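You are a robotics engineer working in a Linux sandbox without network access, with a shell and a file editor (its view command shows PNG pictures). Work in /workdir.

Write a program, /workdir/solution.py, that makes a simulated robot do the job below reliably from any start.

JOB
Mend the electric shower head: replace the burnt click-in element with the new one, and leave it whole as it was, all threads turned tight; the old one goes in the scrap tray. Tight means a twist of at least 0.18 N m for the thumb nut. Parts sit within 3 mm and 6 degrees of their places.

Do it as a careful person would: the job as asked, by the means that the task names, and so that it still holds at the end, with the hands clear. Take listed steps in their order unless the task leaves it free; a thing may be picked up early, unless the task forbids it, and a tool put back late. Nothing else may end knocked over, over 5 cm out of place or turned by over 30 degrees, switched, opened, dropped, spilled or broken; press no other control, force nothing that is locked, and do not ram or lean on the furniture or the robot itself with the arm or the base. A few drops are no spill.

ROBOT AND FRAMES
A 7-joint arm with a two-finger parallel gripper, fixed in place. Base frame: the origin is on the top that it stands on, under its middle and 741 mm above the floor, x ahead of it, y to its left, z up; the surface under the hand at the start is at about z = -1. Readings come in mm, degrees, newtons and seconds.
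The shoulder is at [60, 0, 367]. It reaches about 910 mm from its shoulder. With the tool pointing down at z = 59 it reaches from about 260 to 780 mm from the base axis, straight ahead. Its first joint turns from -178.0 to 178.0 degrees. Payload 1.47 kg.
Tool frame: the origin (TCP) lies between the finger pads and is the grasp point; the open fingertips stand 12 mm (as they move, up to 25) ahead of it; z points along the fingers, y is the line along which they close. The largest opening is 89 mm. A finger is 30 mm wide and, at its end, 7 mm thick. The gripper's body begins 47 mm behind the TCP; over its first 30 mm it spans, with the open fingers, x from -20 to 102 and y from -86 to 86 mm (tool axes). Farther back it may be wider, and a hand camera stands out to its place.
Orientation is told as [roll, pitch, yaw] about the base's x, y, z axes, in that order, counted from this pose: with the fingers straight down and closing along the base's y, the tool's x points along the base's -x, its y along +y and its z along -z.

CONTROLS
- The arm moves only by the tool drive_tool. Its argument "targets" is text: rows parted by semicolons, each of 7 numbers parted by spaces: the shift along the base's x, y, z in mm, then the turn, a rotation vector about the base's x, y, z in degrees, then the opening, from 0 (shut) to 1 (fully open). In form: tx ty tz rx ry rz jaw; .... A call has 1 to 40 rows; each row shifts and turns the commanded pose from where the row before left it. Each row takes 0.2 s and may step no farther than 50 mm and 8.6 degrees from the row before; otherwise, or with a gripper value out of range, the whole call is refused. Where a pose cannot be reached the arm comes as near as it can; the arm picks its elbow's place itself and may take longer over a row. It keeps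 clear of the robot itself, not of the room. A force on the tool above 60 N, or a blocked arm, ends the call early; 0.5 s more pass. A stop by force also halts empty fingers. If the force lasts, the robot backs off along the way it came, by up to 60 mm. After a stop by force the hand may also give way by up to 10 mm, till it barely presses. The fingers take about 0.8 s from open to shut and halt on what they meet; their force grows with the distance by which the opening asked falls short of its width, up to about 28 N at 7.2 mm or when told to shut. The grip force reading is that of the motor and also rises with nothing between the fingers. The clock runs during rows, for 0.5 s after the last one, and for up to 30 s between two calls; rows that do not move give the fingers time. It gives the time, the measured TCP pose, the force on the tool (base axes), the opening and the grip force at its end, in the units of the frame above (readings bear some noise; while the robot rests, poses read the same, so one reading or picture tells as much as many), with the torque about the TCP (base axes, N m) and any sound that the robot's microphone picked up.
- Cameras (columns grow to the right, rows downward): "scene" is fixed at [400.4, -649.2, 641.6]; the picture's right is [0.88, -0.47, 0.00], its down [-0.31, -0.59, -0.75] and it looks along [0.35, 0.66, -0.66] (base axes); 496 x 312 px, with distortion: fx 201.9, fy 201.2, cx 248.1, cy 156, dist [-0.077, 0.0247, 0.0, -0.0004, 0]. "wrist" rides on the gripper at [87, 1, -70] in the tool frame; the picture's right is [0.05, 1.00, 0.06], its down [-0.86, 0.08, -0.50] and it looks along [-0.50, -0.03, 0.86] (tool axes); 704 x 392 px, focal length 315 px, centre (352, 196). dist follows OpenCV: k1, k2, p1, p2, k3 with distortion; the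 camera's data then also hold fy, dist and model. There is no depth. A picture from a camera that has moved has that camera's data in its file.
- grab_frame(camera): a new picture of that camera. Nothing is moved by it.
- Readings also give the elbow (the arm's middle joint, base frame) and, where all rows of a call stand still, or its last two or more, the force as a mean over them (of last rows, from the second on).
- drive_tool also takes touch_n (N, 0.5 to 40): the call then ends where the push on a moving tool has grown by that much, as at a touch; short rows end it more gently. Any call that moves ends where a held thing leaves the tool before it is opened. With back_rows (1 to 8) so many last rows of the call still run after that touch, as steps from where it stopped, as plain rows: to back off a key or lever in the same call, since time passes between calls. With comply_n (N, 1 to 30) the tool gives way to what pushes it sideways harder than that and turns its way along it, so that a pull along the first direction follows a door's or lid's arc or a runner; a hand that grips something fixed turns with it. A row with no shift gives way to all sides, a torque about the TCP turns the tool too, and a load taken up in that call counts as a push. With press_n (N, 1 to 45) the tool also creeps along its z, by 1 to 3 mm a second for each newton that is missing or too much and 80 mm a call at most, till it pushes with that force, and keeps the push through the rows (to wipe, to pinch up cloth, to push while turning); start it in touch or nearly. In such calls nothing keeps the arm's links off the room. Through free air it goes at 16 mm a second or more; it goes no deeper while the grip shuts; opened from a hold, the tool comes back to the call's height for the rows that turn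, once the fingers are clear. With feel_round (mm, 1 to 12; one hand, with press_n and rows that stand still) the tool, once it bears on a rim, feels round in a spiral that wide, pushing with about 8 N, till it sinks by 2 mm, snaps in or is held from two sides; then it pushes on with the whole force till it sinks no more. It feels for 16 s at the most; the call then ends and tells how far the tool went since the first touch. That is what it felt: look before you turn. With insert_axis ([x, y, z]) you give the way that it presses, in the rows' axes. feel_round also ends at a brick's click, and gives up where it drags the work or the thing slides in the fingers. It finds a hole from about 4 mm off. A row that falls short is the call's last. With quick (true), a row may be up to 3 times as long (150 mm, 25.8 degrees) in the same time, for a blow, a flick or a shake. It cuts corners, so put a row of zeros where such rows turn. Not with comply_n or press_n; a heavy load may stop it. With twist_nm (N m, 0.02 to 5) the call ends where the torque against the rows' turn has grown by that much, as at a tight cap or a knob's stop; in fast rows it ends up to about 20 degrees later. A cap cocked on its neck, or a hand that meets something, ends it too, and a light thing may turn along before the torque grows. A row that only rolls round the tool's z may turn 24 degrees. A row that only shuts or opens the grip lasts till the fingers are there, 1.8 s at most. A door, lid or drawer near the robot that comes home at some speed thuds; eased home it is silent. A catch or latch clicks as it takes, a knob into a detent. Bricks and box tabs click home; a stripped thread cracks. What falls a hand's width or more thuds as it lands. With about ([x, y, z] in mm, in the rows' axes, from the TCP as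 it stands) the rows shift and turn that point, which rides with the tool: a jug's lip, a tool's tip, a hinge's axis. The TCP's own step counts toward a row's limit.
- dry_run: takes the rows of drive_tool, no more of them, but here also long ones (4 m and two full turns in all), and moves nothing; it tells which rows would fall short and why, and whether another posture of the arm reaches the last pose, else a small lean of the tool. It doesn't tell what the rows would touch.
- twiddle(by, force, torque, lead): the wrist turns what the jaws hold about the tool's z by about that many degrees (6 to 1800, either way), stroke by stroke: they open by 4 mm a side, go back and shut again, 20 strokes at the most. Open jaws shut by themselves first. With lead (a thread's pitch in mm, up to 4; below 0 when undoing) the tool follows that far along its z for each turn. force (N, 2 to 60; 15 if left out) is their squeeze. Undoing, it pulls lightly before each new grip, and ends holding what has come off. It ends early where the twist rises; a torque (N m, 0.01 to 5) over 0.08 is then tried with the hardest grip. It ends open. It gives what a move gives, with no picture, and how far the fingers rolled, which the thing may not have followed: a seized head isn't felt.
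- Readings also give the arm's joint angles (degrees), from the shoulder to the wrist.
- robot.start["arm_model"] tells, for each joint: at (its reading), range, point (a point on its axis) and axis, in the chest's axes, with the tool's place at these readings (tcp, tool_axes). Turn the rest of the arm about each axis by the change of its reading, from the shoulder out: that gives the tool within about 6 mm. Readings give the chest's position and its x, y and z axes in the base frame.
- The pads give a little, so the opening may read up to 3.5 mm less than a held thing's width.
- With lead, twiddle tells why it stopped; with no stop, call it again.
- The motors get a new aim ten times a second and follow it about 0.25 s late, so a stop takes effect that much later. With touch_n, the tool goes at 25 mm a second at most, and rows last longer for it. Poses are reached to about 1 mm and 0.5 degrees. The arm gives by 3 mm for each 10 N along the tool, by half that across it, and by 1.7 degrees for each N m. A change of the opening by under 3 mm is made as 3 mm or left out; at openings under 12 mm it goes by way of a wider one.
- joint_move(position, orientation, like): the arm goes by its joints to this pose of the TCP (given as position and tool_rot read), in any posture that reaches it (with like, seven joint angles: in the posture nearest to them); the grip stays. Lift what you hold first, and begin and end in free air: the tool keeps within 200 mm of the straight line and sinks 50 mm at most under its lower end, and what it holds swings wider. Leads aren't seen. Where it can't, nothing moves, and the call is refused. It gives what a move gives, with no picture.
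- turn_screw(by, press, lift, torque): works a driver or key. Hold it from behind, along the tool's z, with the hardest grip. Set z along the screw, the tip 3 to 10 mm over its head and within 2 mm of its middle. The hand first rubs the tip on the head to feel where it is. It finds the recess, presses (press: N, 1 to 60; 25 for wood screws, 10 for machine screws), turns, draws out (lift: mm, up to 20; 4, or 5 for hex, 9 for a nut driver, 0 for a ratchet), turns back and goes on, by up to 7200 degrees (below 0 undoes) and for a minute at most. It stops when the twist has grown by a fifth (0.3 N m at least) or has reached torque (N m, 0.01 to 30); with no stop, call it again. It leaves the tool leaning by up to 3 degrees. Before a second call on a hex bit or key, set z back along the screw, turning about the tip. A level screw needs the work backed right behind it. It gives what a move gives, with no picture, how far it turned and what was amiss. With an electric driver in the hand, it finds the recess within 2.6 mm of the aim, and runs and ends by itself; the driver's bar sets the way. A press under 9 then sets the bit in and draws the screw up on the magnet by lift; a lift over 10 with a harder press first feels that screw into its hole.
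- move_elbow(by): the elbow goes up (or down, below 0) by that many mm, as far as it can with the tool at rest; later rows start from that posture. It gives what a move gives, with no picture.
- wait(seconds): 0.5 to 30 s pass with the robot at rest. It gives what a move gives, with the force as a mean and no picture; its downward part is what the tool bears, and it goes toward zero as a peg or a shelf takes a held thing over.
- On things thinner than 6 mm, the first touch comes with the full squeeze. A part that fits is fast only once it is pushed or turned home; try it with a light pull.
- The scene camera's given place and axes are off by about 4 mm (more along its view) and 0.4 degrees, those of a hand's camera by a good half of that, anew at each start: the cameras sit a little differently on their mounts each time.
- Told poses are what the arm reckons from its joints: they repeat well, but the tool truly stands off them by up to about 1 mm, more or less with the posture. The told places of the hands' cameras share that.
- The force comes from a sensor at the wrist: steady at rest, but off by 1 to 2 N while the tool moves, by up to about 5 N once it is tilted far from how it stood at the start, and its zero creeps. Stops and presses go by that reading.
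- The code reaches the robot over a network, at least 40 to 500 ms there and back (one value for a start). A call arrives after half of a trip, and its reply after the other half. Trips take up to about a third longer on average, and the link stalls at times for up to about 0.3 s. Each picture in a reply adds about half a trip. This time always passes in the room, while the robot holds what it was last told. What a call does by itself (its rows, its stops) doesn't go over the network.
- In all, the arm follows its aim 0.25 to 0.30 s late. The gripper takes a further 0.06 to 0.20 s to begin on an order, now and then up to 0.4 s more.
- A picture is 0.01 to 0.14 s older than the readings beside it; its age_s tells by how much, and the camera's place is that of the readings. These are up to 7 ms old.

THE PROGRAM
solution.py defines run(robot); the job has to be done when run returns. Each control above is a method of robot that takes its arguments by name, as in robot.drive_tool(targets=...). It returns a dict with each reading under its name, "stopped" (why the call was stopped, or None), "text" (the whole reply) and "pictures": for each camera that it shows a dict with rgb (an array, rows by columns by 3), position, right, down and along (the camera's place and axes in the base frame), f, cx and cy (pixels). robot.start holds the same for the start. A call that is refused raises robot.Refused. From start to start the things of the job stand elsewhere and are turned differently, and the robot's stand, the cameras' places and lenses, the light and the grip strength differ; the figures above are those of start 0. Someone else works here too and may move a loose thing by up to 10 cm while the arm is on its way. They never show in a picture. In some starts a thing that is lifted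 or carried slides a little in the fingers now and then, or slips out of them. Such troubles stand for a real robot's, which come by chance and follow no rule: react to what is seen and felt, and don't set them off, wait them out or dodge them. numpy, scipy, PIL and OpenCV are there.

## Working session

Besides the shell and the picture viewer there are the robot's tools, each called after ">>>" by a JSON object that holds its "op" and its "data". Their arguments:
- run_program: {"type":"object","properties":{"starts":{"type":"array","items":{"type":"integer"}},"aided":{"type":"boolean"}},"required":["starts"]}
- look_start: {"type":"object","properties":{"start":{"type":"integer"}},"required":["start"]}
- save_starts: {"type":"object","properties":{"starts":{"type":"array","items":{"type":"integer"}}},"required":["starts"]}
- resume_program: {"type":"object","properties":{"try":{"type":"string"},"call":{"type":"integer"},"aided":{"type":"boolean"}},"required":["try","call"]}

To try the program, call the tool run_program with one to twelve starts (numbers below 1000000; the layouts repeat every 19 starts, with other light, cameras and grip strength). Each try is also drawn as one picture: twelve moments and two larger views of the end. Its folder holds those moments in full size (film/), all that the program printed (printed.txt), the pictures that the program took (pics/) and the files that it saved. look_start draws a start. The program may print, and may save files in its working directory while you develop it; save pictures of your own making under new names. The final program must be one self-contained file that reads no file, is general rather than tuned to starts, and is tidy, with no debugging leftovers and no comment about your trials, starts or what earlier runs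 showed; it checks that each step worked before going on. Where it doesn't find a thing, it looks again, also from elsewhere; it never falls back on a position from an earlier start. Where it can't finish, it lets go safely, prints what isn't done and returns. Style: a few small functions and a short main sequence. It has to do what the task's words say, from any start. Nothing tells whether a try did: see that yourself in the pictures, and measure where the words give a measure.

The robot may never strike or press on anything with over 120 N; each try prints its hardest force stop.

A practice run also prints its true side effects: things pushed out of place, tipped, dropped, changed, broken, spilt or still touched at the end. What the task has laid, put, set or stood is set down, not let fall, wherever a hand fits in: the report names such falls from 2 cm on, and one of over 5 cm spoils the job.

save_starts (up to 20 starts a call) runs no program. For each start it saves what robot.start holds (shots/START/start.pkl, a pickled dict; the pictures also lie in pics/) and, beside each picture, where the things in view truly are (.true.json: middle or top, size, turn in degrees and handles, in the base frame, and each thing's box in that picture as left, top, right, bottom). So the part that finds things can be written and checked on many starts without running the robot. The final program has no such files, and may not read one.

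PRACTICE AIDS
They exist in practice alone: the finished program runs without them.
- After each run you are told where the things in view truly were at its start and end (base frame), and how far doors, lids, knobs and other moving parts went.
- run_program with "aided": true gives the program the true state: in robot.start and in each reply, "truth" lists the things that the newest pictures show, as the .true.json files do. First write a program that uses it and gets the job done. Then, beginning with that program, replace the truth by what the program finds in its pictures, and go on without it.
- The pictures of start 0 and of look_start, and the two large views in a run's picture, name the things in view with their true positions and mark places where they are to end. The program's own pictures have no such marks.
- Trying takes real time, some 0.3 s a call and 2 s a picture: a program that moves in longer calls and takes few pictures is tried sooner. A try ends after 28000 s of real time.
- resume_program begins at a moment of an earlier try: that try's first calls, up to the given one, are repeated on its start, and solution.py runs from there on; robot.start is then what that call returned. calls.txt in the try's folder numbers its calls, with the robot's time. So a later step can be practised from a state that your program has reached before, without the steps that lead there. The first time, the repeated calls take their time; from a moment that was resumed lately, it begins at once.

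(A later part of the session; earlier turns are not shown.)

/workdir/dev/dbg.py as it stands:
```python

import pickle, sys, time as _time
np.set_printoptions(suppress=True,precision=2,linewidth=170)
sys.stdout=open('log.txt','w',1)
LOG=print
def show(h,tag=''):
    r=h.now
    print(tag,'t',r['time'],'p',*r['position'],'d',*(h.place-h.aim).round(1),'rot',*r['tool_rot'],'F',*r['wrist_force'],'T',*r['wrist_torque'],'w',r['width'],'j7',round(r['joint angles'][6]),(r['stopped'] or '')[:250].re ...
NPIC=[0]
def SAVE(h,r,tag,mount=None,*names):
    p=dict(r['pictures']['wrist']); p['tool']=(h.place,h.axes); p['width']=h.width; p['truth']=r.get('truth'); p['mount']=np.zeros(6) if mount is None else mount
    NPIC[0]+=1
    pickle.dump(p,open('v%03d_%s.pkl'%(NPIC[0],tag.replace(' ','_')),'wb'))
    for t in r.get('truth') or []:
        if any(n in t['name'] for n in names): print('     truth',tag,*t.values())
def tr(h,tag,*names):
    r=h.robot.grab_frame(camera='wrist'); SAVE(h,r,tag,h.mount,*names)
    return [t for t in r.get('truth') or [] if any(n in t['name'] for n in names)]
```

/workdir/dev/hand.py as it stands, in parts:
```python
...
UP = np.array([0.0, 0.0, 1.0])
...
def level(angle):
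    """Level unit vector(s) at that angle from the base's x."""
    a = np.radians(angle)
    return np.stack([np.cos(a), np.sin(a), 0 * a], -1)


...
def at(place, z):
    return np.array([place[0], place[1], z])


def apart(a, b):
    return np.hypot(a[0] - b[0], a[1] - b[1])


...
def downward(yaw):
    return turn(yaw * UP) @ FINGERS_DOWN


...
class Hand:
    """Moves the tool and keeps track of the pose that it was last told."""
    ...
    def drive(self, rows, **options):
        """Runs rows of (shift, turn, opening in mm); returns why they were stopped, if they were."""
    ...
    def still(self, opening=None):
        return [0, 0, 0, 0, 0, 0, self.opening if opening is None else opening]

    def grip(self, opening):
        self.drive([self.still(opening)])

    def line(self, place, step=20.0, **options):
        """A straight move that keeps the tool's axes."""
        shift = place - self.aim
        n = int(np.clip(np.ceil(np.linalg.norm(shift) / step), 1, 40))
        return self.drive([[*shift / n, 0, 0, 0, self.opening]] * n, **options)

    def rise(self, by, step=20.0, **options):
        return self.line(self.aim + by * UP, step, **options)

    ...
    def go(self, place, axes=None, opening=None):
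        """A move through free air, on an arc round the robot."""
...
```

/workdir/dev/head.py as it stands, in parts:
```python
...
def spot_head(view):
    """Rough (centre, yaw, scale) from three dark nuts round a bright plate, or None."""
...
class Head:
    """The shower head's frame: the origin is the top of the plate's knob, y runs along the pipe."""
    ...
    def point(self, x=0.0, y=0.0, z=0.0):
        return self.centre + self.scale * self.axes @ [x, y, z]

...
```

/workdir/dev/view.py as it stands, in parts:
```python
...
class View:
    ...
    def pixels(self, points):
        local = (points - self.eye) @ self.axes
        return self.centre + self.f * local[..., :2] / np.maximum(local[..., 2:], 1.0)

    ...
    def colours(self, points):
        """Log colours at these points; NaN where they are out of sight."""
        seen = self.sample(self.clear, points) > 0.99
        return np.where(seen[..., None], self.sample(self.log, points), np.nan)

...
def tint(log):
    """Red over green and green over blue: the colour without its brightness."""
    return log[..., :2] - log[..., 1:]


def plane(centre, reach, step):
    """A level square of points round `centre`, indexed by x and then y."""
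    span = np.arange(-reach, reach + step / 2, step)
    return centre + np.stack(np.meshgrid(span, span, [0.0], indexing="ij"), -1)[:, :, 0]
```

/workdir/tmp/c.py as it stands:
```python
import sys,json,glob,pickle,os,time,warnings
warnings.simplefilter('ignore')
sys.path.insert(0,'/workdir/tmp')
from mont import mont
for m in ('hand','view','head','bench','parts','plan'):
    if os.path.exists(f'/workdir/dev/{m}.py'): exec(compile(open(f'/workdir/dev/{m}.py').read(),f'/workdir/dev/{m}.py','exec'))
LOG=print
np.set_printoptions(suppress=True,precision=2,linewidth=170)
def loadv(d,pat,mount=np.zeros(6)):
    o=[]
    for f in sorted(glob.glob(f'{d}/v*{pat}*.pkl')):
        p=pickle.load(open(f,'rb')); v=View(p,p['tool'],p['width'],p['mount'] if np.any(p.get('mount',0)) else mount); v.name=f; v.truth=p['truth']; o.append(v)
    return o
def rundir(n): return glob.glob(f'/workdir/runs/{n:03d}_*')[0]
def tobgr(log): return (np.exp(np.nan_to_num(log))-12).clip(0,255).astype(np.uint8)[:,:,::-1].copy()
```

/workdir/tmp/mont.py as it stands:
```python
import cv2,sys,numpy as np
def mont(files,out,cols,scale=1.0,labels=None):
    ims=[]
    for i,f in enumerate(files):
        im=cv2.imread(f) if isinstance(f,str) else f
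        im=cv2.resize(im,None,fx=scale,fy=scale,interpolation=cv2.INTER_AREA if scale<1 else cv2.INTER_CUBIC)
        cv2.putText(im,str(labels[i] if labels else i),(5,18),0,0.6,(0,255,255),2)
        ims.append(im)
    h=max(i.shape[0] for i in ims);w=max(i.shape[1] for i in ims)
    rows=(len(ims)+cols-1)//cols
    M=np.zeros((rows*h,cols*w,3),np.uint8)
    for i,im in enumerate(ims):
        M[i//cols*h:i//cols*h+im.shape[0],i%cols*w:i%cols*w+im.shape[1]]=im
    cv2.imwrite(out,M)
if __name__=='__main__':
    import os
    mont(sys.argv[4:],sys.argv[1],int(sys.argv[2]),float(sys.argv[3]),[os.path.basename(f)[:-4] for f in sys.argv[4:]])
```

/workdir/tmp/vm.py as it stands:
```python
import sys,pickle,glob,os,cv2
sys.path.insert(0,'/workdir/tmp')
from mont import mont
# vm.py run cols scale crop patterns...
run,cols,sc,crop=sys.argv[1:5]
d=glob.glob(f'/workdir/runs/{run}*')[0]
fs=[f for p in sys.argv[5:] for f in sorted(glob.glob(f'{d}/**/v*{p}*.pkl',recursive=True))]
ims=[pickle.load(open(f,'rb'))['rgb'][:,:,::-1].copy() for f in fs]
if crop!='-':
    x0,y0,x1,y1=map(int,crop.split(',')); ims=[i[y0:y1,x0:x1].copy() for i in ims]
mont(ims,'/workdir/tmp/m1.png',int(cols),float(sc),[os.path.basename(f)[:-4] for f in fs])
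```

View /workdir/tmp/m1.png

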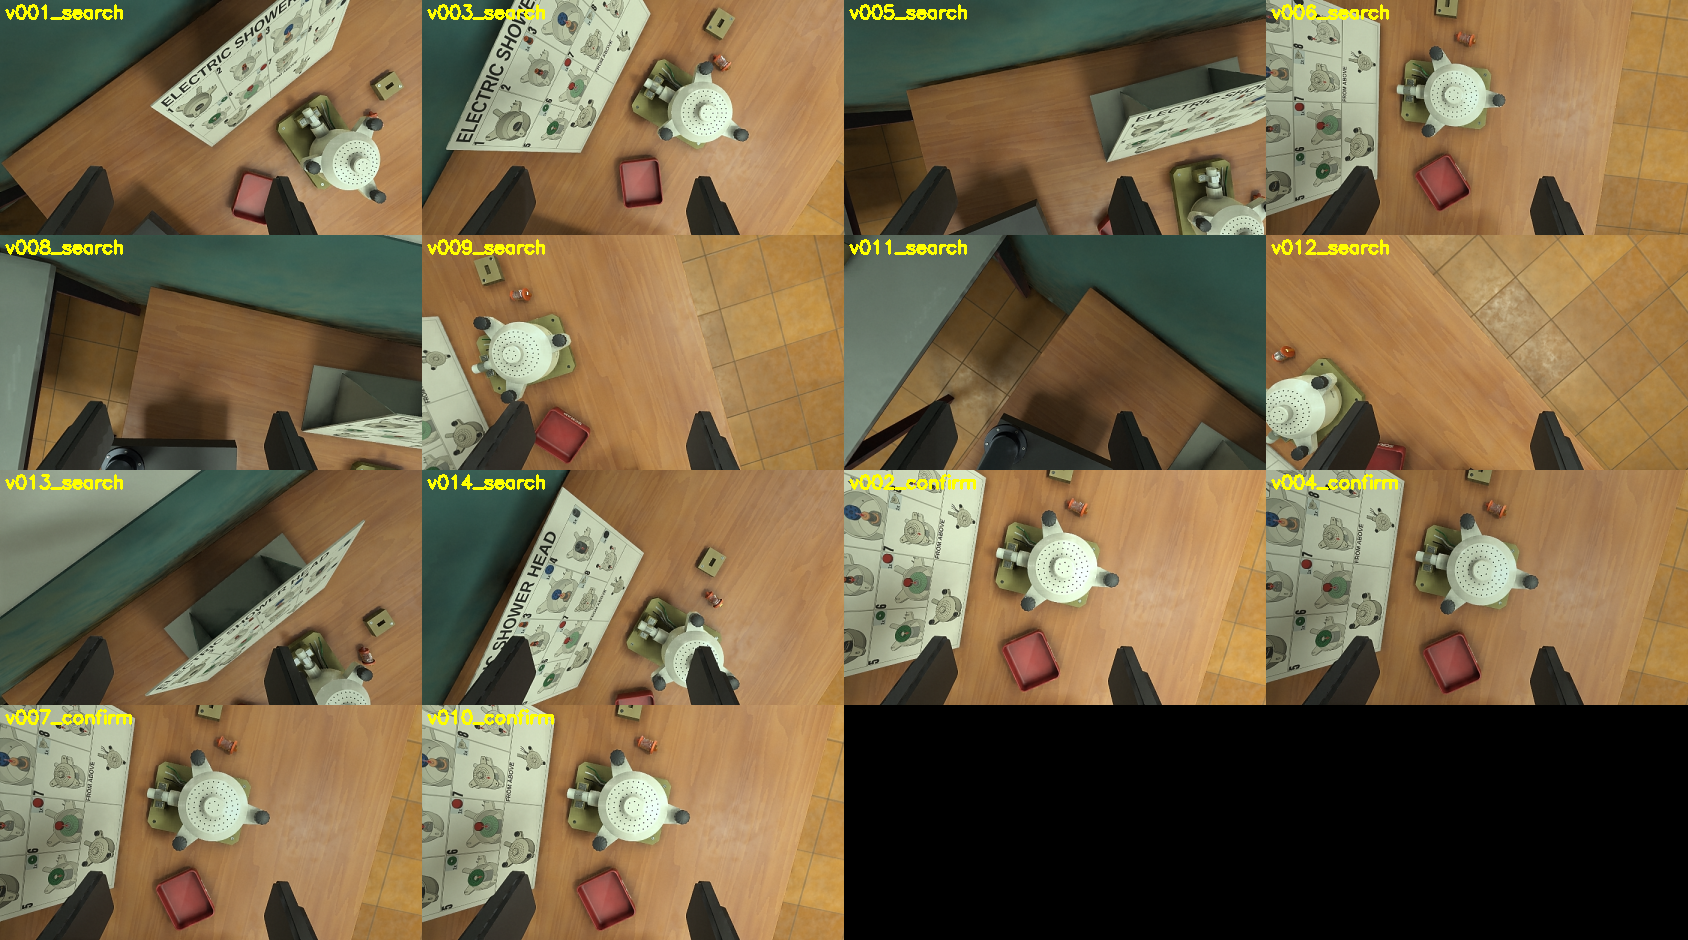

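```bash
cd /workdir && for k in 8 11 12; do grep -E '^(nut|plate|restrictor|strainer|out|lift) ' runs/025_start$k/log.txt | awk '{printf "%s %s %s; ", $1,$19,$25}'; echo; done; python3 tmp/vm.py 025_start11 4 1.4 190,60,520,392 strainer trouble; cp tmp/m1.png tmp/m2.png; python3 tmp/vm.py 025_start8 4 1.4 190,60,520,392 strainer restrictor_above; python3 -c "
import cv2,numpy as np;cv2.imwrite('tmp/m1.png',np.vstack([cv2.imread('tmp/m2.png'),cv2.imread('tmp/m1.png')]))"; grep -A22 '^nut' runs/025_start1/log.txt | head -24 | cut -c1-130
```

```text
nut 0.4 27.6; lift -0.2 27.2; nut 1.8 27.9; lift -0.3 27.2; nut 0.0 27.9; lift -0.2 27.9; plate -0.2 38.4; out -1.2 38.4; lift -1.2 38.4; restrictor 0.3 34.0; out 0.5 34.0; lift 0.0 34.0; strainer 0.2 38.8; out -0.2 38.8; 
nut 0.0 23.9; lift -0.2 24.8; nut 2.4 25.2; lift -0.2 23.9; nut 0.0 24.8; lift -0.3 24.8; plate 0.3 34.0; out -1.1 34.0; lift -0.8 34.0; restrictor 0.3 30.0; out -0.2 30.0; lift -0.2 30.0; strainer 0.4 34.9; out -0.7 34.9; lift -0.6 34.9; 
nut 0.5 24.5; lift -0.2 25.2; nut 1.4 25.2; lift -0.4 25.2; nut -0.2 24.7; lift -0.8 24.7; plate 1.6 34.1; out -1.1 34.1; lift -1.1 34.1; restrictor 0.4 30.0; out 0.0 30.0; lift -0.3 30.0; strainer 0.2 35.5; out -0.6 35.5; lift -0.6 35.5; 
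nut t 44.5 p 475.6 201.3 126.6 d -0.1 0.7 0.6 rot -0.1 0.1 85.7 F -1.5 0.0 0.9 T -0.06 0.03 0.01 w 26.1 j7 107  
   HAND nut on [-0.76 -0.31 20.6 ] tilt 0 yaw 97.0 w 26.1
stroke t 47.5 p 475.4 201.8 127.2 d -0.3 1.2 0.2 rot -0.3 0.0 -34.1 F 0.3 0.1 0.5 T -0.18 0.2 0.01 w 26.1 j7 -114  
pull t 48.3 p 475.3 201.8 127.2 d -0.4 1.2 -2.5 rot -0.3 0.0 -34.3 F 3.6 2.4 -6.3 T -0.33 0.13 0.02 w 26.1 j7 -114  
stroke t 55.3 p 475.6 201.6 128.7 d -0.1 1.0 0.5 rot -0.1 0.0 -34.2 F 0.2 -0.5 0.1 T 0.01 0.04 0.0 w 26.1 j7 -114  
pull t 56.3 p 475.6 201.6 128.7 d -0.1 1.0 -2.5 rot -0.1 0.0 -34.4 F 3.3 1.3 -7.0 T 0.03 -0.04 0.01 w 26.1 j7 -114  
stroke t 63.1 p 475.3 201.6 130.2 d -0.4 1.0 0.5 rot 0.1 -0.1 -34.1 F 0.3 -0.2 0.4 T -0.03 0.03 -0.01 w 26.4 j7 -114  
pull t 64.0 p 475.3 201.5 130.2 d -0.4 0.9 -2.5 rot 0.1 -0.1 -34.3 F 3.6 1.6 -6.6 T -0.01 -0.03 0.01 w 26.4 j7 -114  
stroke t 70.5 p 476.0 201.6 131.8 d 0.3 1.0 0.6 rot 0.1 -0.1 -34.0 F 0.4 -0.4 0.3 T -0.02 0.02 -0.03 w 26.1 j7 -114  
pull t 71.3 p 476.0 201.5 131.8 d 0.3 0.9 -2.5 rot 0.2 0.0 -34.2 F 3.5 1.1 -6.9 T 0.08 -0.04 -0.03 w 26.1 j7 -114  
stroke t 77.8 p 475.4 201.8 133.3 d -0.3 1.2 0.5 rot 0.1 -0.1 -34.3 F 0.3 -0.4 0.1 T 0.01 0.02 -0.01 w 26.1 j7 -114  
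pull t 78.7 p 475.4 201.8 133.4 d -0.3 1.2 -2.4 rot 0.1 -0.1 -34.3 F 3.7 1.4 -7.0 T 0.03 -0.01 -0.02 w 26.1 j7 -114  
stroke t 85.5 p 475.6 201.6 135.0 d -0.1 1.0 0.6 rot 0.0 -0.1 -34.0 F 0.5 -0.5 0.2 T 0.02 0.02 -0.02 w 26.1 j7 -114  
pull t 86.3 p 475.6 201.6 135.0 d -0.1 1.0 -2.5 rot 0.0 -0.1 -34.2 F 3.5 1.0 -6.8 T 0.07 -0.07 0.0 w 26.1 j7 -114  
stroke t 93.2 p 475.4 201.7 136.5 d -0.3 1.1 0.5 rot 0.1 0.0 -34.2 F 0.2 -0.6 0.4 T 0.05 0.01 0.01 w 26.1 j7 -114  
pull t 94.0 p 475.4 201.6 136.6 d -0.3 1.0 -2.4 rot 0.2 0.0 -34.3 F 3.2 0.9 -7.0 T 0.11 -0.1 0.01 w 26.1 j7 -114  
stroke t 100.7 p 475.3 201.8 138.4 d -0.4 1.2 0.8 rot -0.2 0.2 -34.1 F -1.8 0.8 0.7 T 0.08 0.04 -0.03 w 26.1 j7 -114  
pull t 101.6 p 475.3 201.8 138.4 d -0.4 1.2 -2.5 rot -0.3 0.2 -34.0 F 2.1 3.4 -7.0 T 0.01 0.05 -0.01 w 26.1 j7 -114  
stroke t 108.5 p 475.7 201.7 139.7 d -0.0 1.1 0.3 rot 0.0 -0.1 -34.1 F 0.0 0.6 -0.6 T -0.02 0.07 0.0 w 26.1 j7 -114  
pull t 109.3 p 475.8 201.5 143.0 d 0.1 0.9 0.8 rot 0.0 -0.2 -34.3 F 0.1 0.2 -0.3 T -0.03 0.02 -0.01 w 26.1 j7 -114  
pull2 t 110.5 p 475.6 201.5 148.9 d -0.1 0.9 0.7 rot -0.1 -0.2 -34.3 F 0.3 0.2 -0.4 T -0.02 0.04 -0.01 w 26.1 j7 -114  
OFF 8 13.706590719451157
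   HAND nut off [ 0.05  0.69 27.9 ] tilt 0 yaw 97.0 w 26.1
--
```

View /workdir/tmp/m1.png

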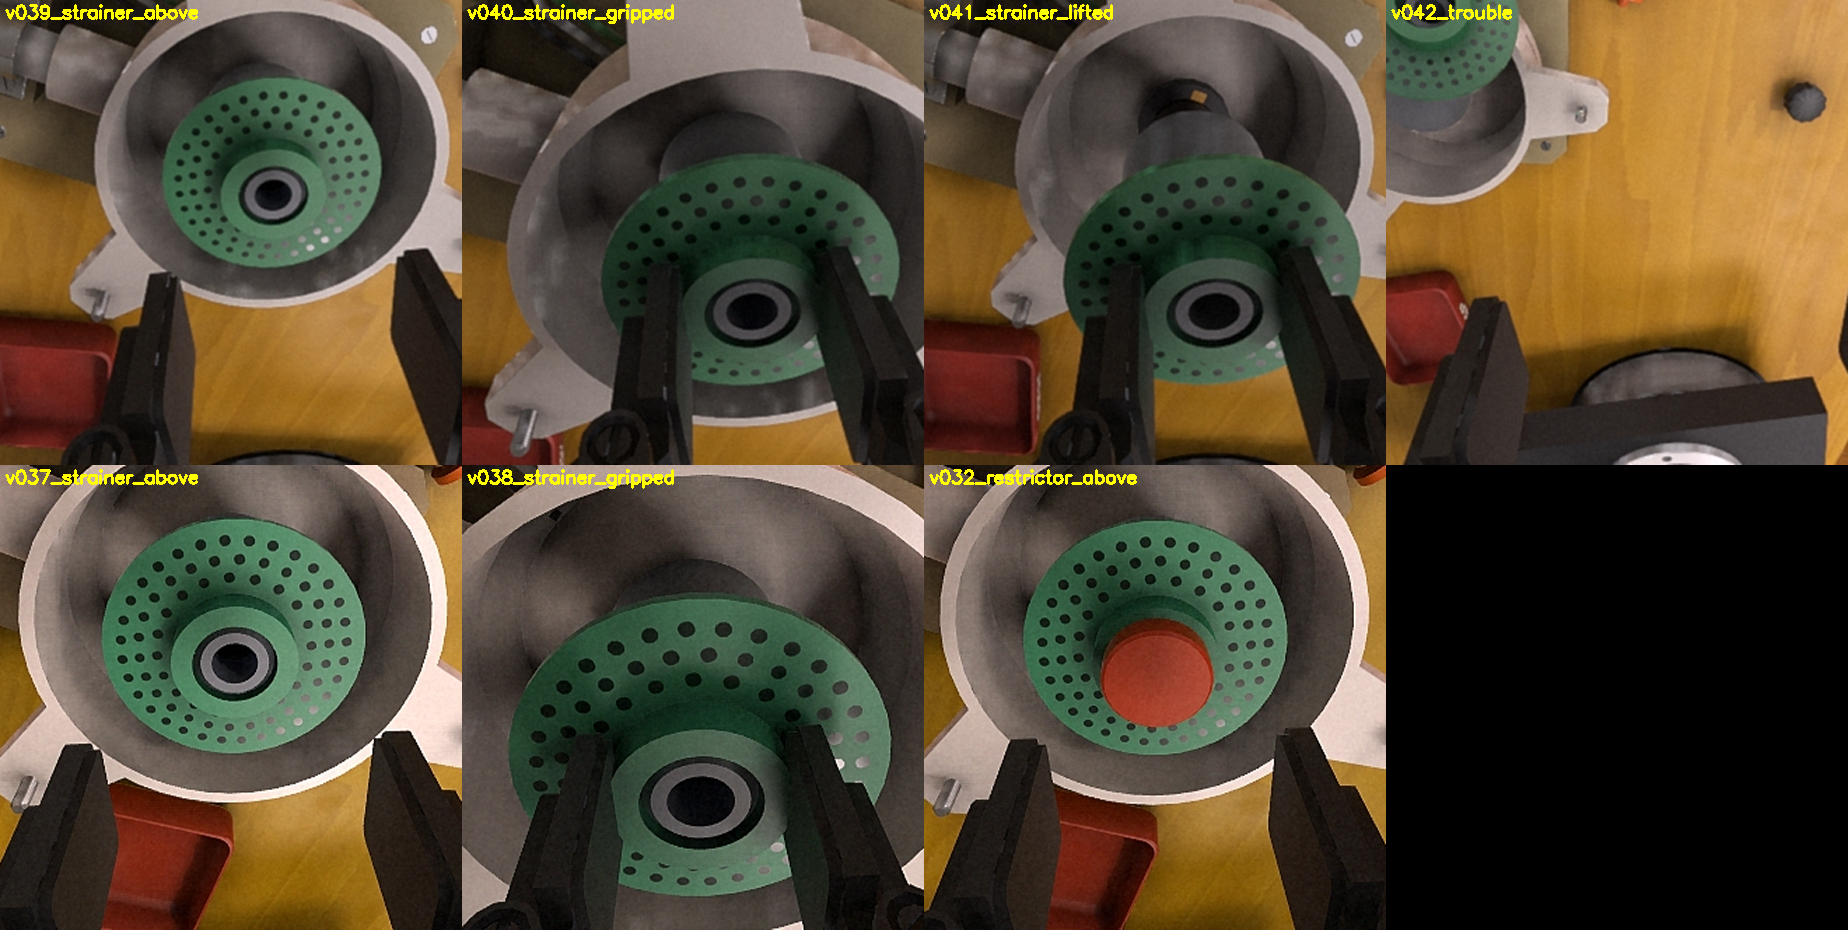

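```bash
cd /workdir && tail -16 runs/025_start11/calls.txt | tr '\n' ';'; cat >> dev/dbg.py <<'EOF'
def safely(f):
    def g(robot):
        try: f(robot)
        except Exception:
            import traceback; traceback.print_exc(file=sys.stdout)
    return g
EOF
cat > dev/e3.py <<'EOF'
@safely
def run(robot):
    h=Hand(robot); show(h,'start'); P=np.array([437.6,87.2,119.6]); Y=193
    def look(tag): print(tag,h.width,[(t['name'][:4],t['centre'],t['yaw'],t['tilt']) for t in robot.grab_frame(camera='wrist')['truth'] if t['name'][:4] in('heat','stra')])
    look('start')
    h.go(P+12*UP,downward(Y),52); h.line(P,4); h.grip(0); h.rise(14,4); look('lifted')
    robot.wait(seconds=5); look('waited')
    h.drive([[0,0,0,0,0,8,0]]*4+[[0,0,0,0,0,-8,0]]*4); look('turned')
    h.drive([[3,0,0,0,0,0,0],[-6,0,0,0,0,0,0],[3,3,0,0,0,0,0],[0,-6,0,0,0,0,0],[0,3,0,0,0,0,0]]); look('shaken')
    h.line(P-2*UP,2,touch_n=3,comply_n=1.5); show(h,'down'); h.grip(52); look('released')
    for y in (165,193,210):
        h.go(P+12*UP,downward(y),52); h.line(P,4); h.grip(0); h.rise(5,2); look('lifted 5 yaw %d'%y);  h.rise(9,4); look('lifted 14')
        h.line(P-2*UP,2,touch_n=3,comply_n=1.5); show(h,'down'); h.grip(52)
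    h.rise(60)
EOF
cat dev/hand.py dev/view.py dev/head.py dev/dbg.py dev/e3.py > solution.py
```

```text
186 317.6 s drive_tool;187 317.7 s grab_frame;188 319.0 s drive_tool;189 321.0 s drive_tool;190 321.1 s grab_frame;191 322.2 s drive_tool;192 323.5 s drive_tool;193 325.3 s drive_tool;194 325.4 s grab_frame;195 326.9 s drive_tool;196 328.3 s drive_tool;197 328.4 s grab_frame;198 329.8 s drive_tool;199 331.4 s drive_tool;200 333.1 s drive_tool;201 333.2 s grab_frame;
```

>>> {"op": "resume_program", "data": {"try": "025_start11", "call": 190, "aided": true}}

```text
start 11: the program ran to its end; ended at 375 s after 44 calls; force stops 0; side effects: none; picture: runs/026_start11/film.png
truly, at the start (base frame, mm): spray plate middle [433.0, 69.0, 111.0], turned -15.0 degrees; new element middle [468.0, -40.0, 11.0], turned 148.0 degrees; thumb nut middle [415.0, 1.0, 106.0], turned -15.0 degrees; thumb nut middle [523.0, 111.0, 106.0], turned -15.0 degrees; thumb nut middle [374.0, 150.0, 107.0], turned -153.0 degrees; scrap tray top [202.0, 208.0, 2.0], turned -1.0 degrees
truly, at the end (base frame, mm): coil spacer middle [437.0, 88.0, 79.0], turned -14.0 degrees; heating chamber middle [439.0, 88.0, 66.0], turned -14.0 degrees; strainer disc middle [439.0, 88.0, 96.0], turned -14.0 degrees; flow restrictor middle [466.0, -159.0, 7.0], turned -49.0 degrees; spray plate middle [654.0, -233.0, 18.0], turned -49.0 degrees; new element middle [468.0, -40.0, 11.0], turned 148.0 degrees; thumb nut middle [359.0, -141.0, 9.0], turned 86.0 degrees; thumb nut middle [549.0, -127.0, 9.0], turned -30.0 degrees; thumb nut middle [626.0, -65.0, 9.0], turned 56.0 degrees; scrap tray top [202.0, 208.0, 2.0], turned -1.0 degrees; scrap tray middle [202.0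, 208.0, 13.0], turned -1.0 degrees; leaflet middle [436.0, 424.0, 140.0], turned -18.0 degrees
```

```bash
cd /workdir && cut -c1-150 runs/026*/log.txt
```

```text
start t 321.1 p 436.9 87.8 174.6 d 0.0 0.0 0.0 rot 0.1 0.0 -167.1 F 0.8 -0.4 0.2 T 0.06 0.12 0.0 w 52.7 j7 1  
start 52.7 [('heat', [438.0, 87.0, 66.0], -15.0, 0), ('stra', [438.0, 87.0, 96.0], -15.0, 0)]
lifted 34.9 [('heat', [438.0, 87.0, 81.0], -14.0, 0), ('stra', [438.0, 87.0, 110.0], -14.0, 0)]
waited 34.9 [('heat', [438.0, 87.0, 81.0], -14.0, 0), ('stra', [438.0, 87.0, 110.0], -14.0, 0)]
turned 34.9 [('heat', [438.0, 88.0, 80.0], -14.0, 1), ('stra', [438.0, 87.0, 110.0], -14.0, 0)]
shaken 34.9 [('heat', [436.0, 90.0, 77.0], -14.0, 7), ('stra', [438.0, 87.0, 110.0], -14.0, 0)]
down t 339.7 p 438.7 87.1 120.2 d 1.1 -0.1 0.0 rot -0.2 -0.1 -166.7 F 0.5 -0.1 0.6 T 0.01 0.09 0.01 w 34.9 j7 22 stopped in row 9: TOUCH's line, as fa
released 52.1 [('heat', [439.0, 87.0, 66.0], -14.0, 0), ('stra', [439.0, 87.0, 96.0], -14.0, 0)]
lifted 5 yaw 165 36.8 [('heat', [438.0, 87.0, 71.0], -14.0, 0), ('stra', [438.0, 87.0, 101.0], -14.0, 0)]
lifted 14 36.8 [('heat', [438.0, 87.0, 80.0], -14.0, 0), ('stra', [438.0, 87.0, 110.0], -14.0, 0)]
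down t 350.8 p 438.5 86.8 119.5 d 0.9 -0.4 0.0 rot -0.3 -0.1 165.3 F 0.5 0.2 0.4 T -0.02 0.06 0.01 w 36.8 j7 46 stopped in row 9: TOUCH's line, as far
lifted 5 yaw 193 34.9 [('heat', [439.0, 87.0, 71.0], -14.0, 0), ('stra', [439.0, 87.0, 101.0], -14.0, 0)]
lifted 14 34.9 [('heat', [438.0, 87.0, 81.0], -14.0, 0), ('stra', [438.0, 87.0, 110.0], -14.0, 0)]
down t 361.3 p 438.6 87.1 119.1 d 1.0 -0.1 0.0 rot -0.2 0.0 -166.8 F 0.5 -0.1 0.2 T 0.03 0.08 0.01 w 34.9 j7 21 stopped in row 9: TOUCH's line, as far
lifted 5 yaw 210 36.8 [('heat', [439.0, 87.0, 71.0], -14.0, 0), ('stra', [439.0, 87.0, 100.0], -14.0, 0)]
lifted 14 36.8 [('heat', [438.0, 87.0, 80.0], -14.0, 0), ('stra', [438.0, 87.0, 109.0], -14.0, 0)]
down t 372.3 p 437.9 87.3 119.9 d 0.3 0.1 0.0 rot -0.3 0.0 -150.0 F 0.2 -0.1 0.1 T 0.03 0.06 0.01 w 36.8 j7 5 stopped in row 9: TOUCH's line, as far a
```

```bash
cd /workdir && cat > dev/e3.py <<'EOF'
@safely
def run(robot):
    h=Hand(robot); P=np.array([437.6,87.2,119.6]); Y=193
    def look(tag): print(tag,h.width,h.place,h.force,h.now.get('heard',''),[(t['name'][:4],t['centre'],t['tilt']) for t in robot.grab_frame(camera='wrist')['truth'] if t['name'][:4] in('heat','stra')])
    for dz,w,st in ((3.5,0,4),(1.5,0,4),(0,33,4),(0,0,14)):
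        h.go(P+14*UP,downward(Y),52); h.line(P+dz*UP,4); h.grip(w); h.rise(14,st); look('dz %s w %s step %s'%(dz,w,st))
        h.line(P-2*UP,2,touch_n=3,comply_n=1.5); h.grip(52)
    h.go(P+14*UP,downward(Y),52); h.line(P,4); h.grip(0)
    for k in range(7):
        h.drive([[2,0,.5,0,0,0,0],[-4,0,.5,0,0,0,0],[2,2,.5,0,0,0,0],[0,-4,.5,0,0,0,0],[0,2,0,0,0,0,0]]); look('rock')
    h.line(P-2*UP,2,touch_n=3,comply_n=1.5); look('down'); h.grip(52)
    h.go(P+14*UP,downward(Y),52); h.line(P,4); h.grip(0); h.rise(14,4); look('lift'); h.rise(90,20); look('high')
    h.go([330,-50,224]); look('moved'); h.go([330,-50,95]); look('low')
    for a in (10,25,45):
        h.drive([[0,0,a,0,0,0,0],[0,0,-a,0,0,0,0]]*2); look('bounce %d'%a)
    h.drive([[0,0,100,0,0,0,0],h.still(),[0,0,-50,0,0,0,0],[0,0,-50,0,0,0,0]],quick=True); look('quick')
    h.rise(-15,2,touch_n=2); h.grip(52); h.rise(60)
EOF
cat dev/hand.py dev/view.py dev/head.py dev/dbg.py dev/e3.py > solution.py
```

```text
(no output)
```

>>> {"op": "resume_program", "data": {"try": "025_start11", "call": 190, "aided": true}}

```text
start 11: the program ran to its end; ended at 401 s after 71 calls; force stops 0; side effects: none; picture: runs/027_start11/film.png
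truly, at the start (base frame, mm): spray plate middle [433.0, 69.0, 111.0], turned -15.0 degrees; new element middle [468.0, -40.0, 11.0], turned 148.0 degrees; thumb nut middle [415.0, 1.0, 106.0], turned -15.0 degrees; thumb nut middle [523.0, 111.0, 106.0], turned -15.0 degrees; thumb nut middle [374.0, 150.0, 107.0], turned -153.0 degrees; scrap tray top [202.0, 208.0, 2.0], turned -1.0 degrees
truly, at the end (base frame, mm): coil spacer middle [438.0, 87.0, 79.0], turned -15.0 degrees; heating chamber middle [330.0, -51.0, 33.0], turned -13.0 degrees; strainer disc middle [330.0, -51.0, 62.0], turned -13.0 degrees; flow restrictor middle [466.0, -159.0, 7.0], turned -49.0 degrees; spray plate middle [654.0, -233.0, 18.0], turned -49.0 degrees; new element middle [468.0, -40.0, 11.0], turned 148.0 degrees; thumb nut middle [359.0, -141.0, 9.0], turned 86.0 degrees; thumb nut middle [549.0, -127.0, 9.0], turned -30.0 degrees; thumb nut middle [626.0, -65.0, 9.0], turned 56.0 degrees; burnt click-in element middle [438.0, 87.0, 57.0], turned -15.0 degrees; scrap tray top [202.0, 208.0, 2.0], turned -1.0 degrees; scrap tray middle [202.0, 208.0, 13.0], turned -1.0 degrees
```

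```bash
cd /workdir && cut -c1-170 runs/027*/log.txt | sed 's/\.0//g'
```

```text
dz 3.5 w 0 step 4 34.9 [438.2  87.1 137. ] [ 0.6 -0.2 -0.6]  [('heat', [438, 87, 80], 0), ('stra', [438, 87, 110], 0)]
dz 1.5 w 0 step 4 34.9 [438.   87.4 135.7] [ 0.5 -0.5 -0.5]  [('heat', [438, 87, 81], 0), ('stra', [438, 88, 110], 0)]
dz 0 w 33 step 4 34.9 [438.2  87.4 133.6] [ 0.7 -0.3 -0.7]  [('heat', [438, 87, 81], 0), ('stra', [438, 87, 110], 0)]
dz 0 w 0 step 14 34.9 [438.2  87.9 133. ] [ 0.5  0.1 -0.6]  [('heat', [439, 88, 80], 0), ('stra', [439, 88, 109], 0)]
rock 34.9 [438.8  88.5 121.4] [ 0.4  0.  -0.8]  [('heat', [439, 88, 68], 0), ('stra', [439, 88, 98], 0)]
rock 34.9 [439.2  87.8 123.2] [ 0.4 -0.1 -0.3]  [('heat', [439, 88, 70], 0), ('stra', [439, 88, 99], 0)]
rock 34.9 [438.5  88.4 125.3] [ 0.6 -0.3 -0.3]  [('heat', [438, 88, 72], 0), ('stra', [438, 88, 102], 0)]
rock 34.9 [438.8  88.  128. ] [ 0.8 -0.1 -0.5]  [('heat', [439, 88, 75], 0), ('stra', [439, 88, 104], 0)]
rock 34.9 [438.6  87.5 129.5] [ 0.5 -0.1 -0.6]  [('heat', [438, 87, 76], 0), ('stra', [438, 87, 106], 0)]
rock 34.9 [438.5  87.9 130.9] [ 0.5  0.2 -0.5]  [('heat', [438, 88, 78], 0), ('stra', [438, 88, 107], 0)]
rock 34.9 [438.9  88.2 133.8] [ 0.7 -0.2 -0.6]  [('heat', [439, 88, 81], 0), ('stra', [439, 88, 110], 0)]
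down 34.9 [439.3  87.8 119.5] [0.3 0.  0.6]  [('heat', [439, 88, 66], 0), ('stra', [439, 88, 96], 0)]
lift 34.9 [439.   87.8 133.4] [ 0.2  0.2 -0.8]  [('heat', [439, 88, 80], 0), ('stra', [439, 88, 109], 0)]
high 34.9 [439.   87.9 224.2] [ 0.4  0.  -0.6]  [('heat', [439, 88, 171], 0), ('stra', [439, 88, 200], 0)]
moved 34.9 [331.5 -48.6 223.6] [ 0.5  0.3 -0.7]  [('heat', [331, -49, 170], 0), ('stra', [331, -49, 200], 0)]
low 34.9 [329.7 -51.1  96.2] [ 0.3 -0.1 -0.6]  [('heat', [330, -52, 43], 0), ('stra', [330, -51, 72], 0)]
bounce 10 34.9 [330.2 -50.8  96.5] [ 0.4 -0.3 -0.4]  [('heat', [330, -51, 43], 0), ('stra', [330, -51, 72], 0)]
bounce 25 34.9 [329.9 -50.1  95.8] [ 0.7 -0.1 -0.9]  [('heat', [330, -50, 42], 0), ('stra', [330, -50, 72], 0)]
bounce 45 34.9 [330.1 -49.9  95.8] [ 0.3  0.1 -0.8]  [('heat', [330, -50, 43], 0), ('stra', [330, -50, 72], 0)]
quick 34.9 [330.1 -50.9  96.1] [-0.1  0.  -0.6]  [('heat', [330, -51, 43], 0), ('stra', [330, -51, 72], 0)]
```

```bash
cd /workdir
cat > tmp/slides.py <<'EOF'
import sys,glob,re,numpy as np
for d in sorted(glob.glob(f'runs/{sys.argv[1]}_*'),key=lambda d:int(d.split('start')[1])):
    prev=None;o=[];n=0
    for l in open(d+'/log.txt'):
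        m=re.match(r'\s+HAND (\S+) (\S+) \[(.*?)\] tilt (\d+)',l)
        if not m: continue
        v=np.array(m[3].split(),float); t=int(m[4])
        if m[2] in('lifted','low','over') and prev is not None:
            n+=1
            if np.abs(v-prev[0]).max()>1.6 or abs(t-prev[1])>2: o.append(f'{m[1]} {m[2]} {(v-prev[0]).round(1)} tilt {prev[1]}->{t}')
        prev=(v,t)
    print(d,n,o)
EOF
python3 tmp/slides.py 025
cat > tmp/t3.py <<'EOF'
exec(open('/workdir/tmp/c.py').read())
for d in sorted(glob.glob('runs/01[34]_*')+glob.glob('runs/025_*')):
    i=int(d.split('start')[1]); T=json.load(open(f'/workdir/shots/{i%19}/pics/000_scene.true.json'))['things']
    c=np.mean([t['centre'] for t in T if t['name']=='thumb nut'],0); o=''
    for v in sorted(loadv(d,'search')+loadv(d,'confirm'),key=lambda v:v.name):
        r=spot_head(v); k=v.name.split('_')[-1][0]
        o+=k+('- ' if r is None else '%.0f '%apart(r[0],c))
    print(d[5:],o,end=' | ')
EOF
python3 tmp/t3.py; grep fit_head runs/014_start2/log.txt runs/025_start2/log.txt | cut -c1-200
```

```text
runs/025_start1 6 []
runs/025_start2 6 ['nut low [-0.6  1.7 -0.8] tilt 0->0']
runs/025_start3 6 []
runs/025_start4 6 ['nut low [ 1.2 -2.   0.6] tilt 0->0']
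runs/025_start5 0 []
runs/025_start6 6 []
runs/025_start7 6 ['nut low [-2.9  0.3 -0.6] tilt 0->0', 'nut low [-2.8  0.1  0.9] tilt 0->0', 'nut low [-3.   0.9 -1.3] tilt 1->0']
runs/025_start8 10 []
runs/025_start9 6 ['nut low [-1.8  0.6 -1.1] tilt 1->0', 'nut low [-2.   1.5  1.1] tilt 1->0', 'nut low [-1.8 -0.   0.1] tilt 0->0']
runs/025_start10 6 ['nut low [-1.6 -0.4  1.7] tilt 0->0']
runs/025_start11 11 ['plate low [-0.1  0.4  3. ] tilt 0->0']
runs/025_start12 11 []
013_start0 s7  | 013_start1 s2  | 013_start10 s4  | 013_start2 s6  | 013_start4 s- s3  | 013_start5 s- s6  | 013_start6 s- s- s- s-  | 013_start8 s11  | 013_start9 s7  | 014_start11 s- s- s8 c7  | 014_start12 s- s6 c6  | 014_start13 s14 c8  | 014_start14 s- s7 c9  | 014_start15 s7 c5  | 014_start16 s5 c10  | 014_start17 s4 c8  | 014_start18 s9 c9  | 014_start2 s11 c37 s38 c43 s15 c7  | 014_start3 s9 c8  | 014_start6 s9 c6  | 014_start7 s7 c8  | 025_start1 s8 c2  | 025_start10 s4 c3  | 025_start11 s- s- s8 c5  | 025_start12 s- s6 c5  | 025_start2 s11 c37 s38 c6  | 025_start3 s9 c8  | 025_start4 s3 c4  | 025_start5 s19 c- s13 c- s- s7 c- s- s4 c- s- s- s- s-  | 025_start6 s9 c7  | 025_start7 s8 c8  | 025_start8 s12 c11  | 025_start9 s8 c7  | runs/014_start2/log.txt:fit_head [427.85 281.27 142.69 -13.86   0.95  14.29   2.95  18.53  -0.28  -2.37  -0.06] [5, 0, 5, 2, 0, 4] 0.6989026279404109
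runs/014_start2/log.txt:fit_head [417.71 311.19 124.95 -23.18   1.22   0.47 -27.42  -5.02  -6.15  -7.95   6.76] [5, 0, 4, 4, 0, 1] 2.279438832067755
runs/014_start2/log.txt:fit_head [422.29 273.04 137.15   9.15   1.12   3.08  -1.49  -4.3   -0.3   -0.37  -0.2 ] [78, 73, 73, 73, 75, 76] 0.431622086892753
runs/025_start2/log.txt:fit_head [437.59 284.02  85.6  -12.81   0.91  12.85 -70.31  69.47 -14.95   0.63   0.5 ] [6, 1, 2, 1, 3, 3] 3.061371328131292
runs/025_start2/log.txt:fit_head [422.42 272.9  137.11   9.37   1.11   2.68  -1.87  -3.64  -0.43  -0.11  -0.27] [78, 73, 73, 0, 75, 76] 0.29385890610158955
```

```bash
cd /workdir && cat > tmp/t4.py <<'EOF'
exec(open('/workdir/tmp/c.py').read())
ims=[];L=[]
for i in range(19):
    d=sorted(glob.glob(f'runs/01[34]_start{i}'))[-1]
    c,yaw,s,m=pickle.load(open(d+'/head.pkl','rb')); H=Head(c,yaw,s); V=loadv(d,'survey',m); T=c[2]-24-108.5*s
    white=np.nanmedian([v.colours(c+s*13*level(np.arange(0,360,30))) for v in V],(0,1))
    e=[np.array(t['centre']) for v in V for t in v.truth if t['name']=='new element'][0]
    tr=[np.array(t['top']) for v in V for t in v.truth if 'top' in t][0]
    v=min(V,key=lambda v:apart(v.eye,e)+1000*np.isnan(v.colours(e[None])[0,0])); x,y=v.pixels(e).round().astype(int)
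    crop=v.log[max(y-32,0):y+32,x-32:x+32]-white
    ims.append(cv2.resize(tobgr(crop+np.log(235)),(256,256),interpolation=cv2.INTER_CUBIC)); L.append(i)
    tab=np.nanmedian([w.colours(plane(at(H.point(0,-250),T),80,10)) for w in V],(0,1,2))-white
    red=np.nanmedian([w.colours(plane(tr,30,5)) for w in V],(0,1,2))-white
    f=tint(crop[14:50,14:50]).reshape(-1,2); o=crop[14:50,14:50].reshape(-1,3)[np.argsort(-f[:,0])[:60]].mean(0)
    g=lambda a:np.r_[tint(a),a.max()]
    print(i,'white',np.exp(white).round()-12,'table',g(tab),'orange',g(o),'coil',g(crop[29:35,29:35].mean((0,1))),'tray',g(red))
mont(ims,'tmp/m1.png',7,1,L)
EOF
python3 tmp/t4.py
```

```text
0 white [213. 206. 192.] table [ 0.16  0.72 -0.26] orange [ 0.61  1.04 -0.37] coil [ 0.12  0.03 -0.17] tray [ 0.84  0.18 -0.27]
1 white [182. 186. 161.] table [0.37 0.47 0.12] orange [ 0.69  0.93 -0.41] coil [ 0.25  0.08 -0.48] tray [ 0.68 -0.07 -0.3 ]
2 white [173. 161. 149.] table [ 0.3   0.08 -0.07] orange [ 0.7   0.51 -0.51] coil [ 0.13  0.02 -0.47] tray [ 0.65  0.11 -0.8 ]
3 white [197. 185. 157.] table [ 0.3   0.07 -0.18] orange [ 0.69  0.58 -0.55] coil [ 0.15 -0.01 -0.26] tray [ 0.85 -0.07 -0.64]
4 white [216. 206. 174.] table [0.33 0.24 0.08] orange [ 0.88  1.   -0.58] coil [ 0.31  0.1  -0.32] tray [ 0.69 -0.09 -0.21]
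5 white [195. 208. 180.] table [ 0.3   0.2  -0.08] orange [ 0.82  0.51 -0.49] coil [ 0.28  0.02 -0.36] tray [ 0.75 -0.03 -0.26]
6 white [186. 177. 161.] table [ 0.27  0.52 -0.05] orange [ 0.69  0.81 -0.03] coil [ 0.2   0.02 -0.1 ] tray [ 0.91  0.19 -0.37]
7 white [211. 195. 175.] table [0.3  0.64 0.02] orange [ 0.63  0.6  -0.19] coil [ 0.09 -0.05 -0.13] tray [ 0.78 -0.02 -0.35]
8 white [185. 167. 153.] table [ 0.2   0.81 -0.01] orange [ 0.94  0.91 -0.62] coil [ 0.32  0.13 -0.42] tray [ 0.77  0.24 -0.42]
9 white [143. 142. 142.] table [0.33 0.81 0.19] orange [ 0.81  1.1  -0.19] coil [ 0.22  0.06 -0.25] tray [ 0.82  0.03 -0.14]
10 white [151. 142. 131.] table [ 0.17  0.67 -0.04] orange [ 0.7   0.82 -0.15] coil [ 0.22  0.05 -0.17] tray [ 0.89  0.21 -0.2 ]
11 white [197. 181. 173.] table [ 0.22  0.59 -0.06] orange [ 0.64  0.65 -0.26] coil [ 0.14  0.01 -0.28] tray [ 0.77  0.08 -0.5 ]
12 white [206. 202. 178.] table [ 0.35  0.41 -0.  ] orange [ 0.79  1.04 -0.39] coil [ 0.16  0.01 -0.22] tray [ 0.77 -0.04 -0.48]
13 white [173. 159. 140.] table [ 0.22  0.49 -0.01] orange [ 0.72  0.81 -0.21] coil [ 0.32  0.05 -0.36] tray [ 0.73  0.01 -0.27]
14 white [162. 164. 159.] table [0.23 0.26 0.11] orange [ 0.59  0.83 -0.25] coil [ 0.23  0.09 -0.38] tray [ 0.7  -0.03 -0.34]
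15 white [162. 154. 156.] table [ 0.28  0.14 -0.07] orange [ 0.77  0.46 -0.43] coil [ 0.26  0.05 -0.36] tray [ 0.81 -0.12 -0.3 ]
16 white [166. 156. 144.] table [ 0.13  0.5  -0.24] orange [ 0.73  0.53 -0.42] coil [ 0.1  -0.03 -0.23] tray [ 0.81  0.01 -0.35]
17 white [180. 166. 164.] table [ 0.28  1.05 -0.06] orange [ 0.7   0.73 -0.23] coil [ 0.3   0.08 -0.28] tray [ 0.84  0.1  -0.31]
18 white [160. 168. 143.] table [ 0.34  0.31 -0.08] orange [ 0.61  0.79 -0.69] coil [ 0.16  0.04 -0.54] tray [ 0.86  0.15 -0.42]
```

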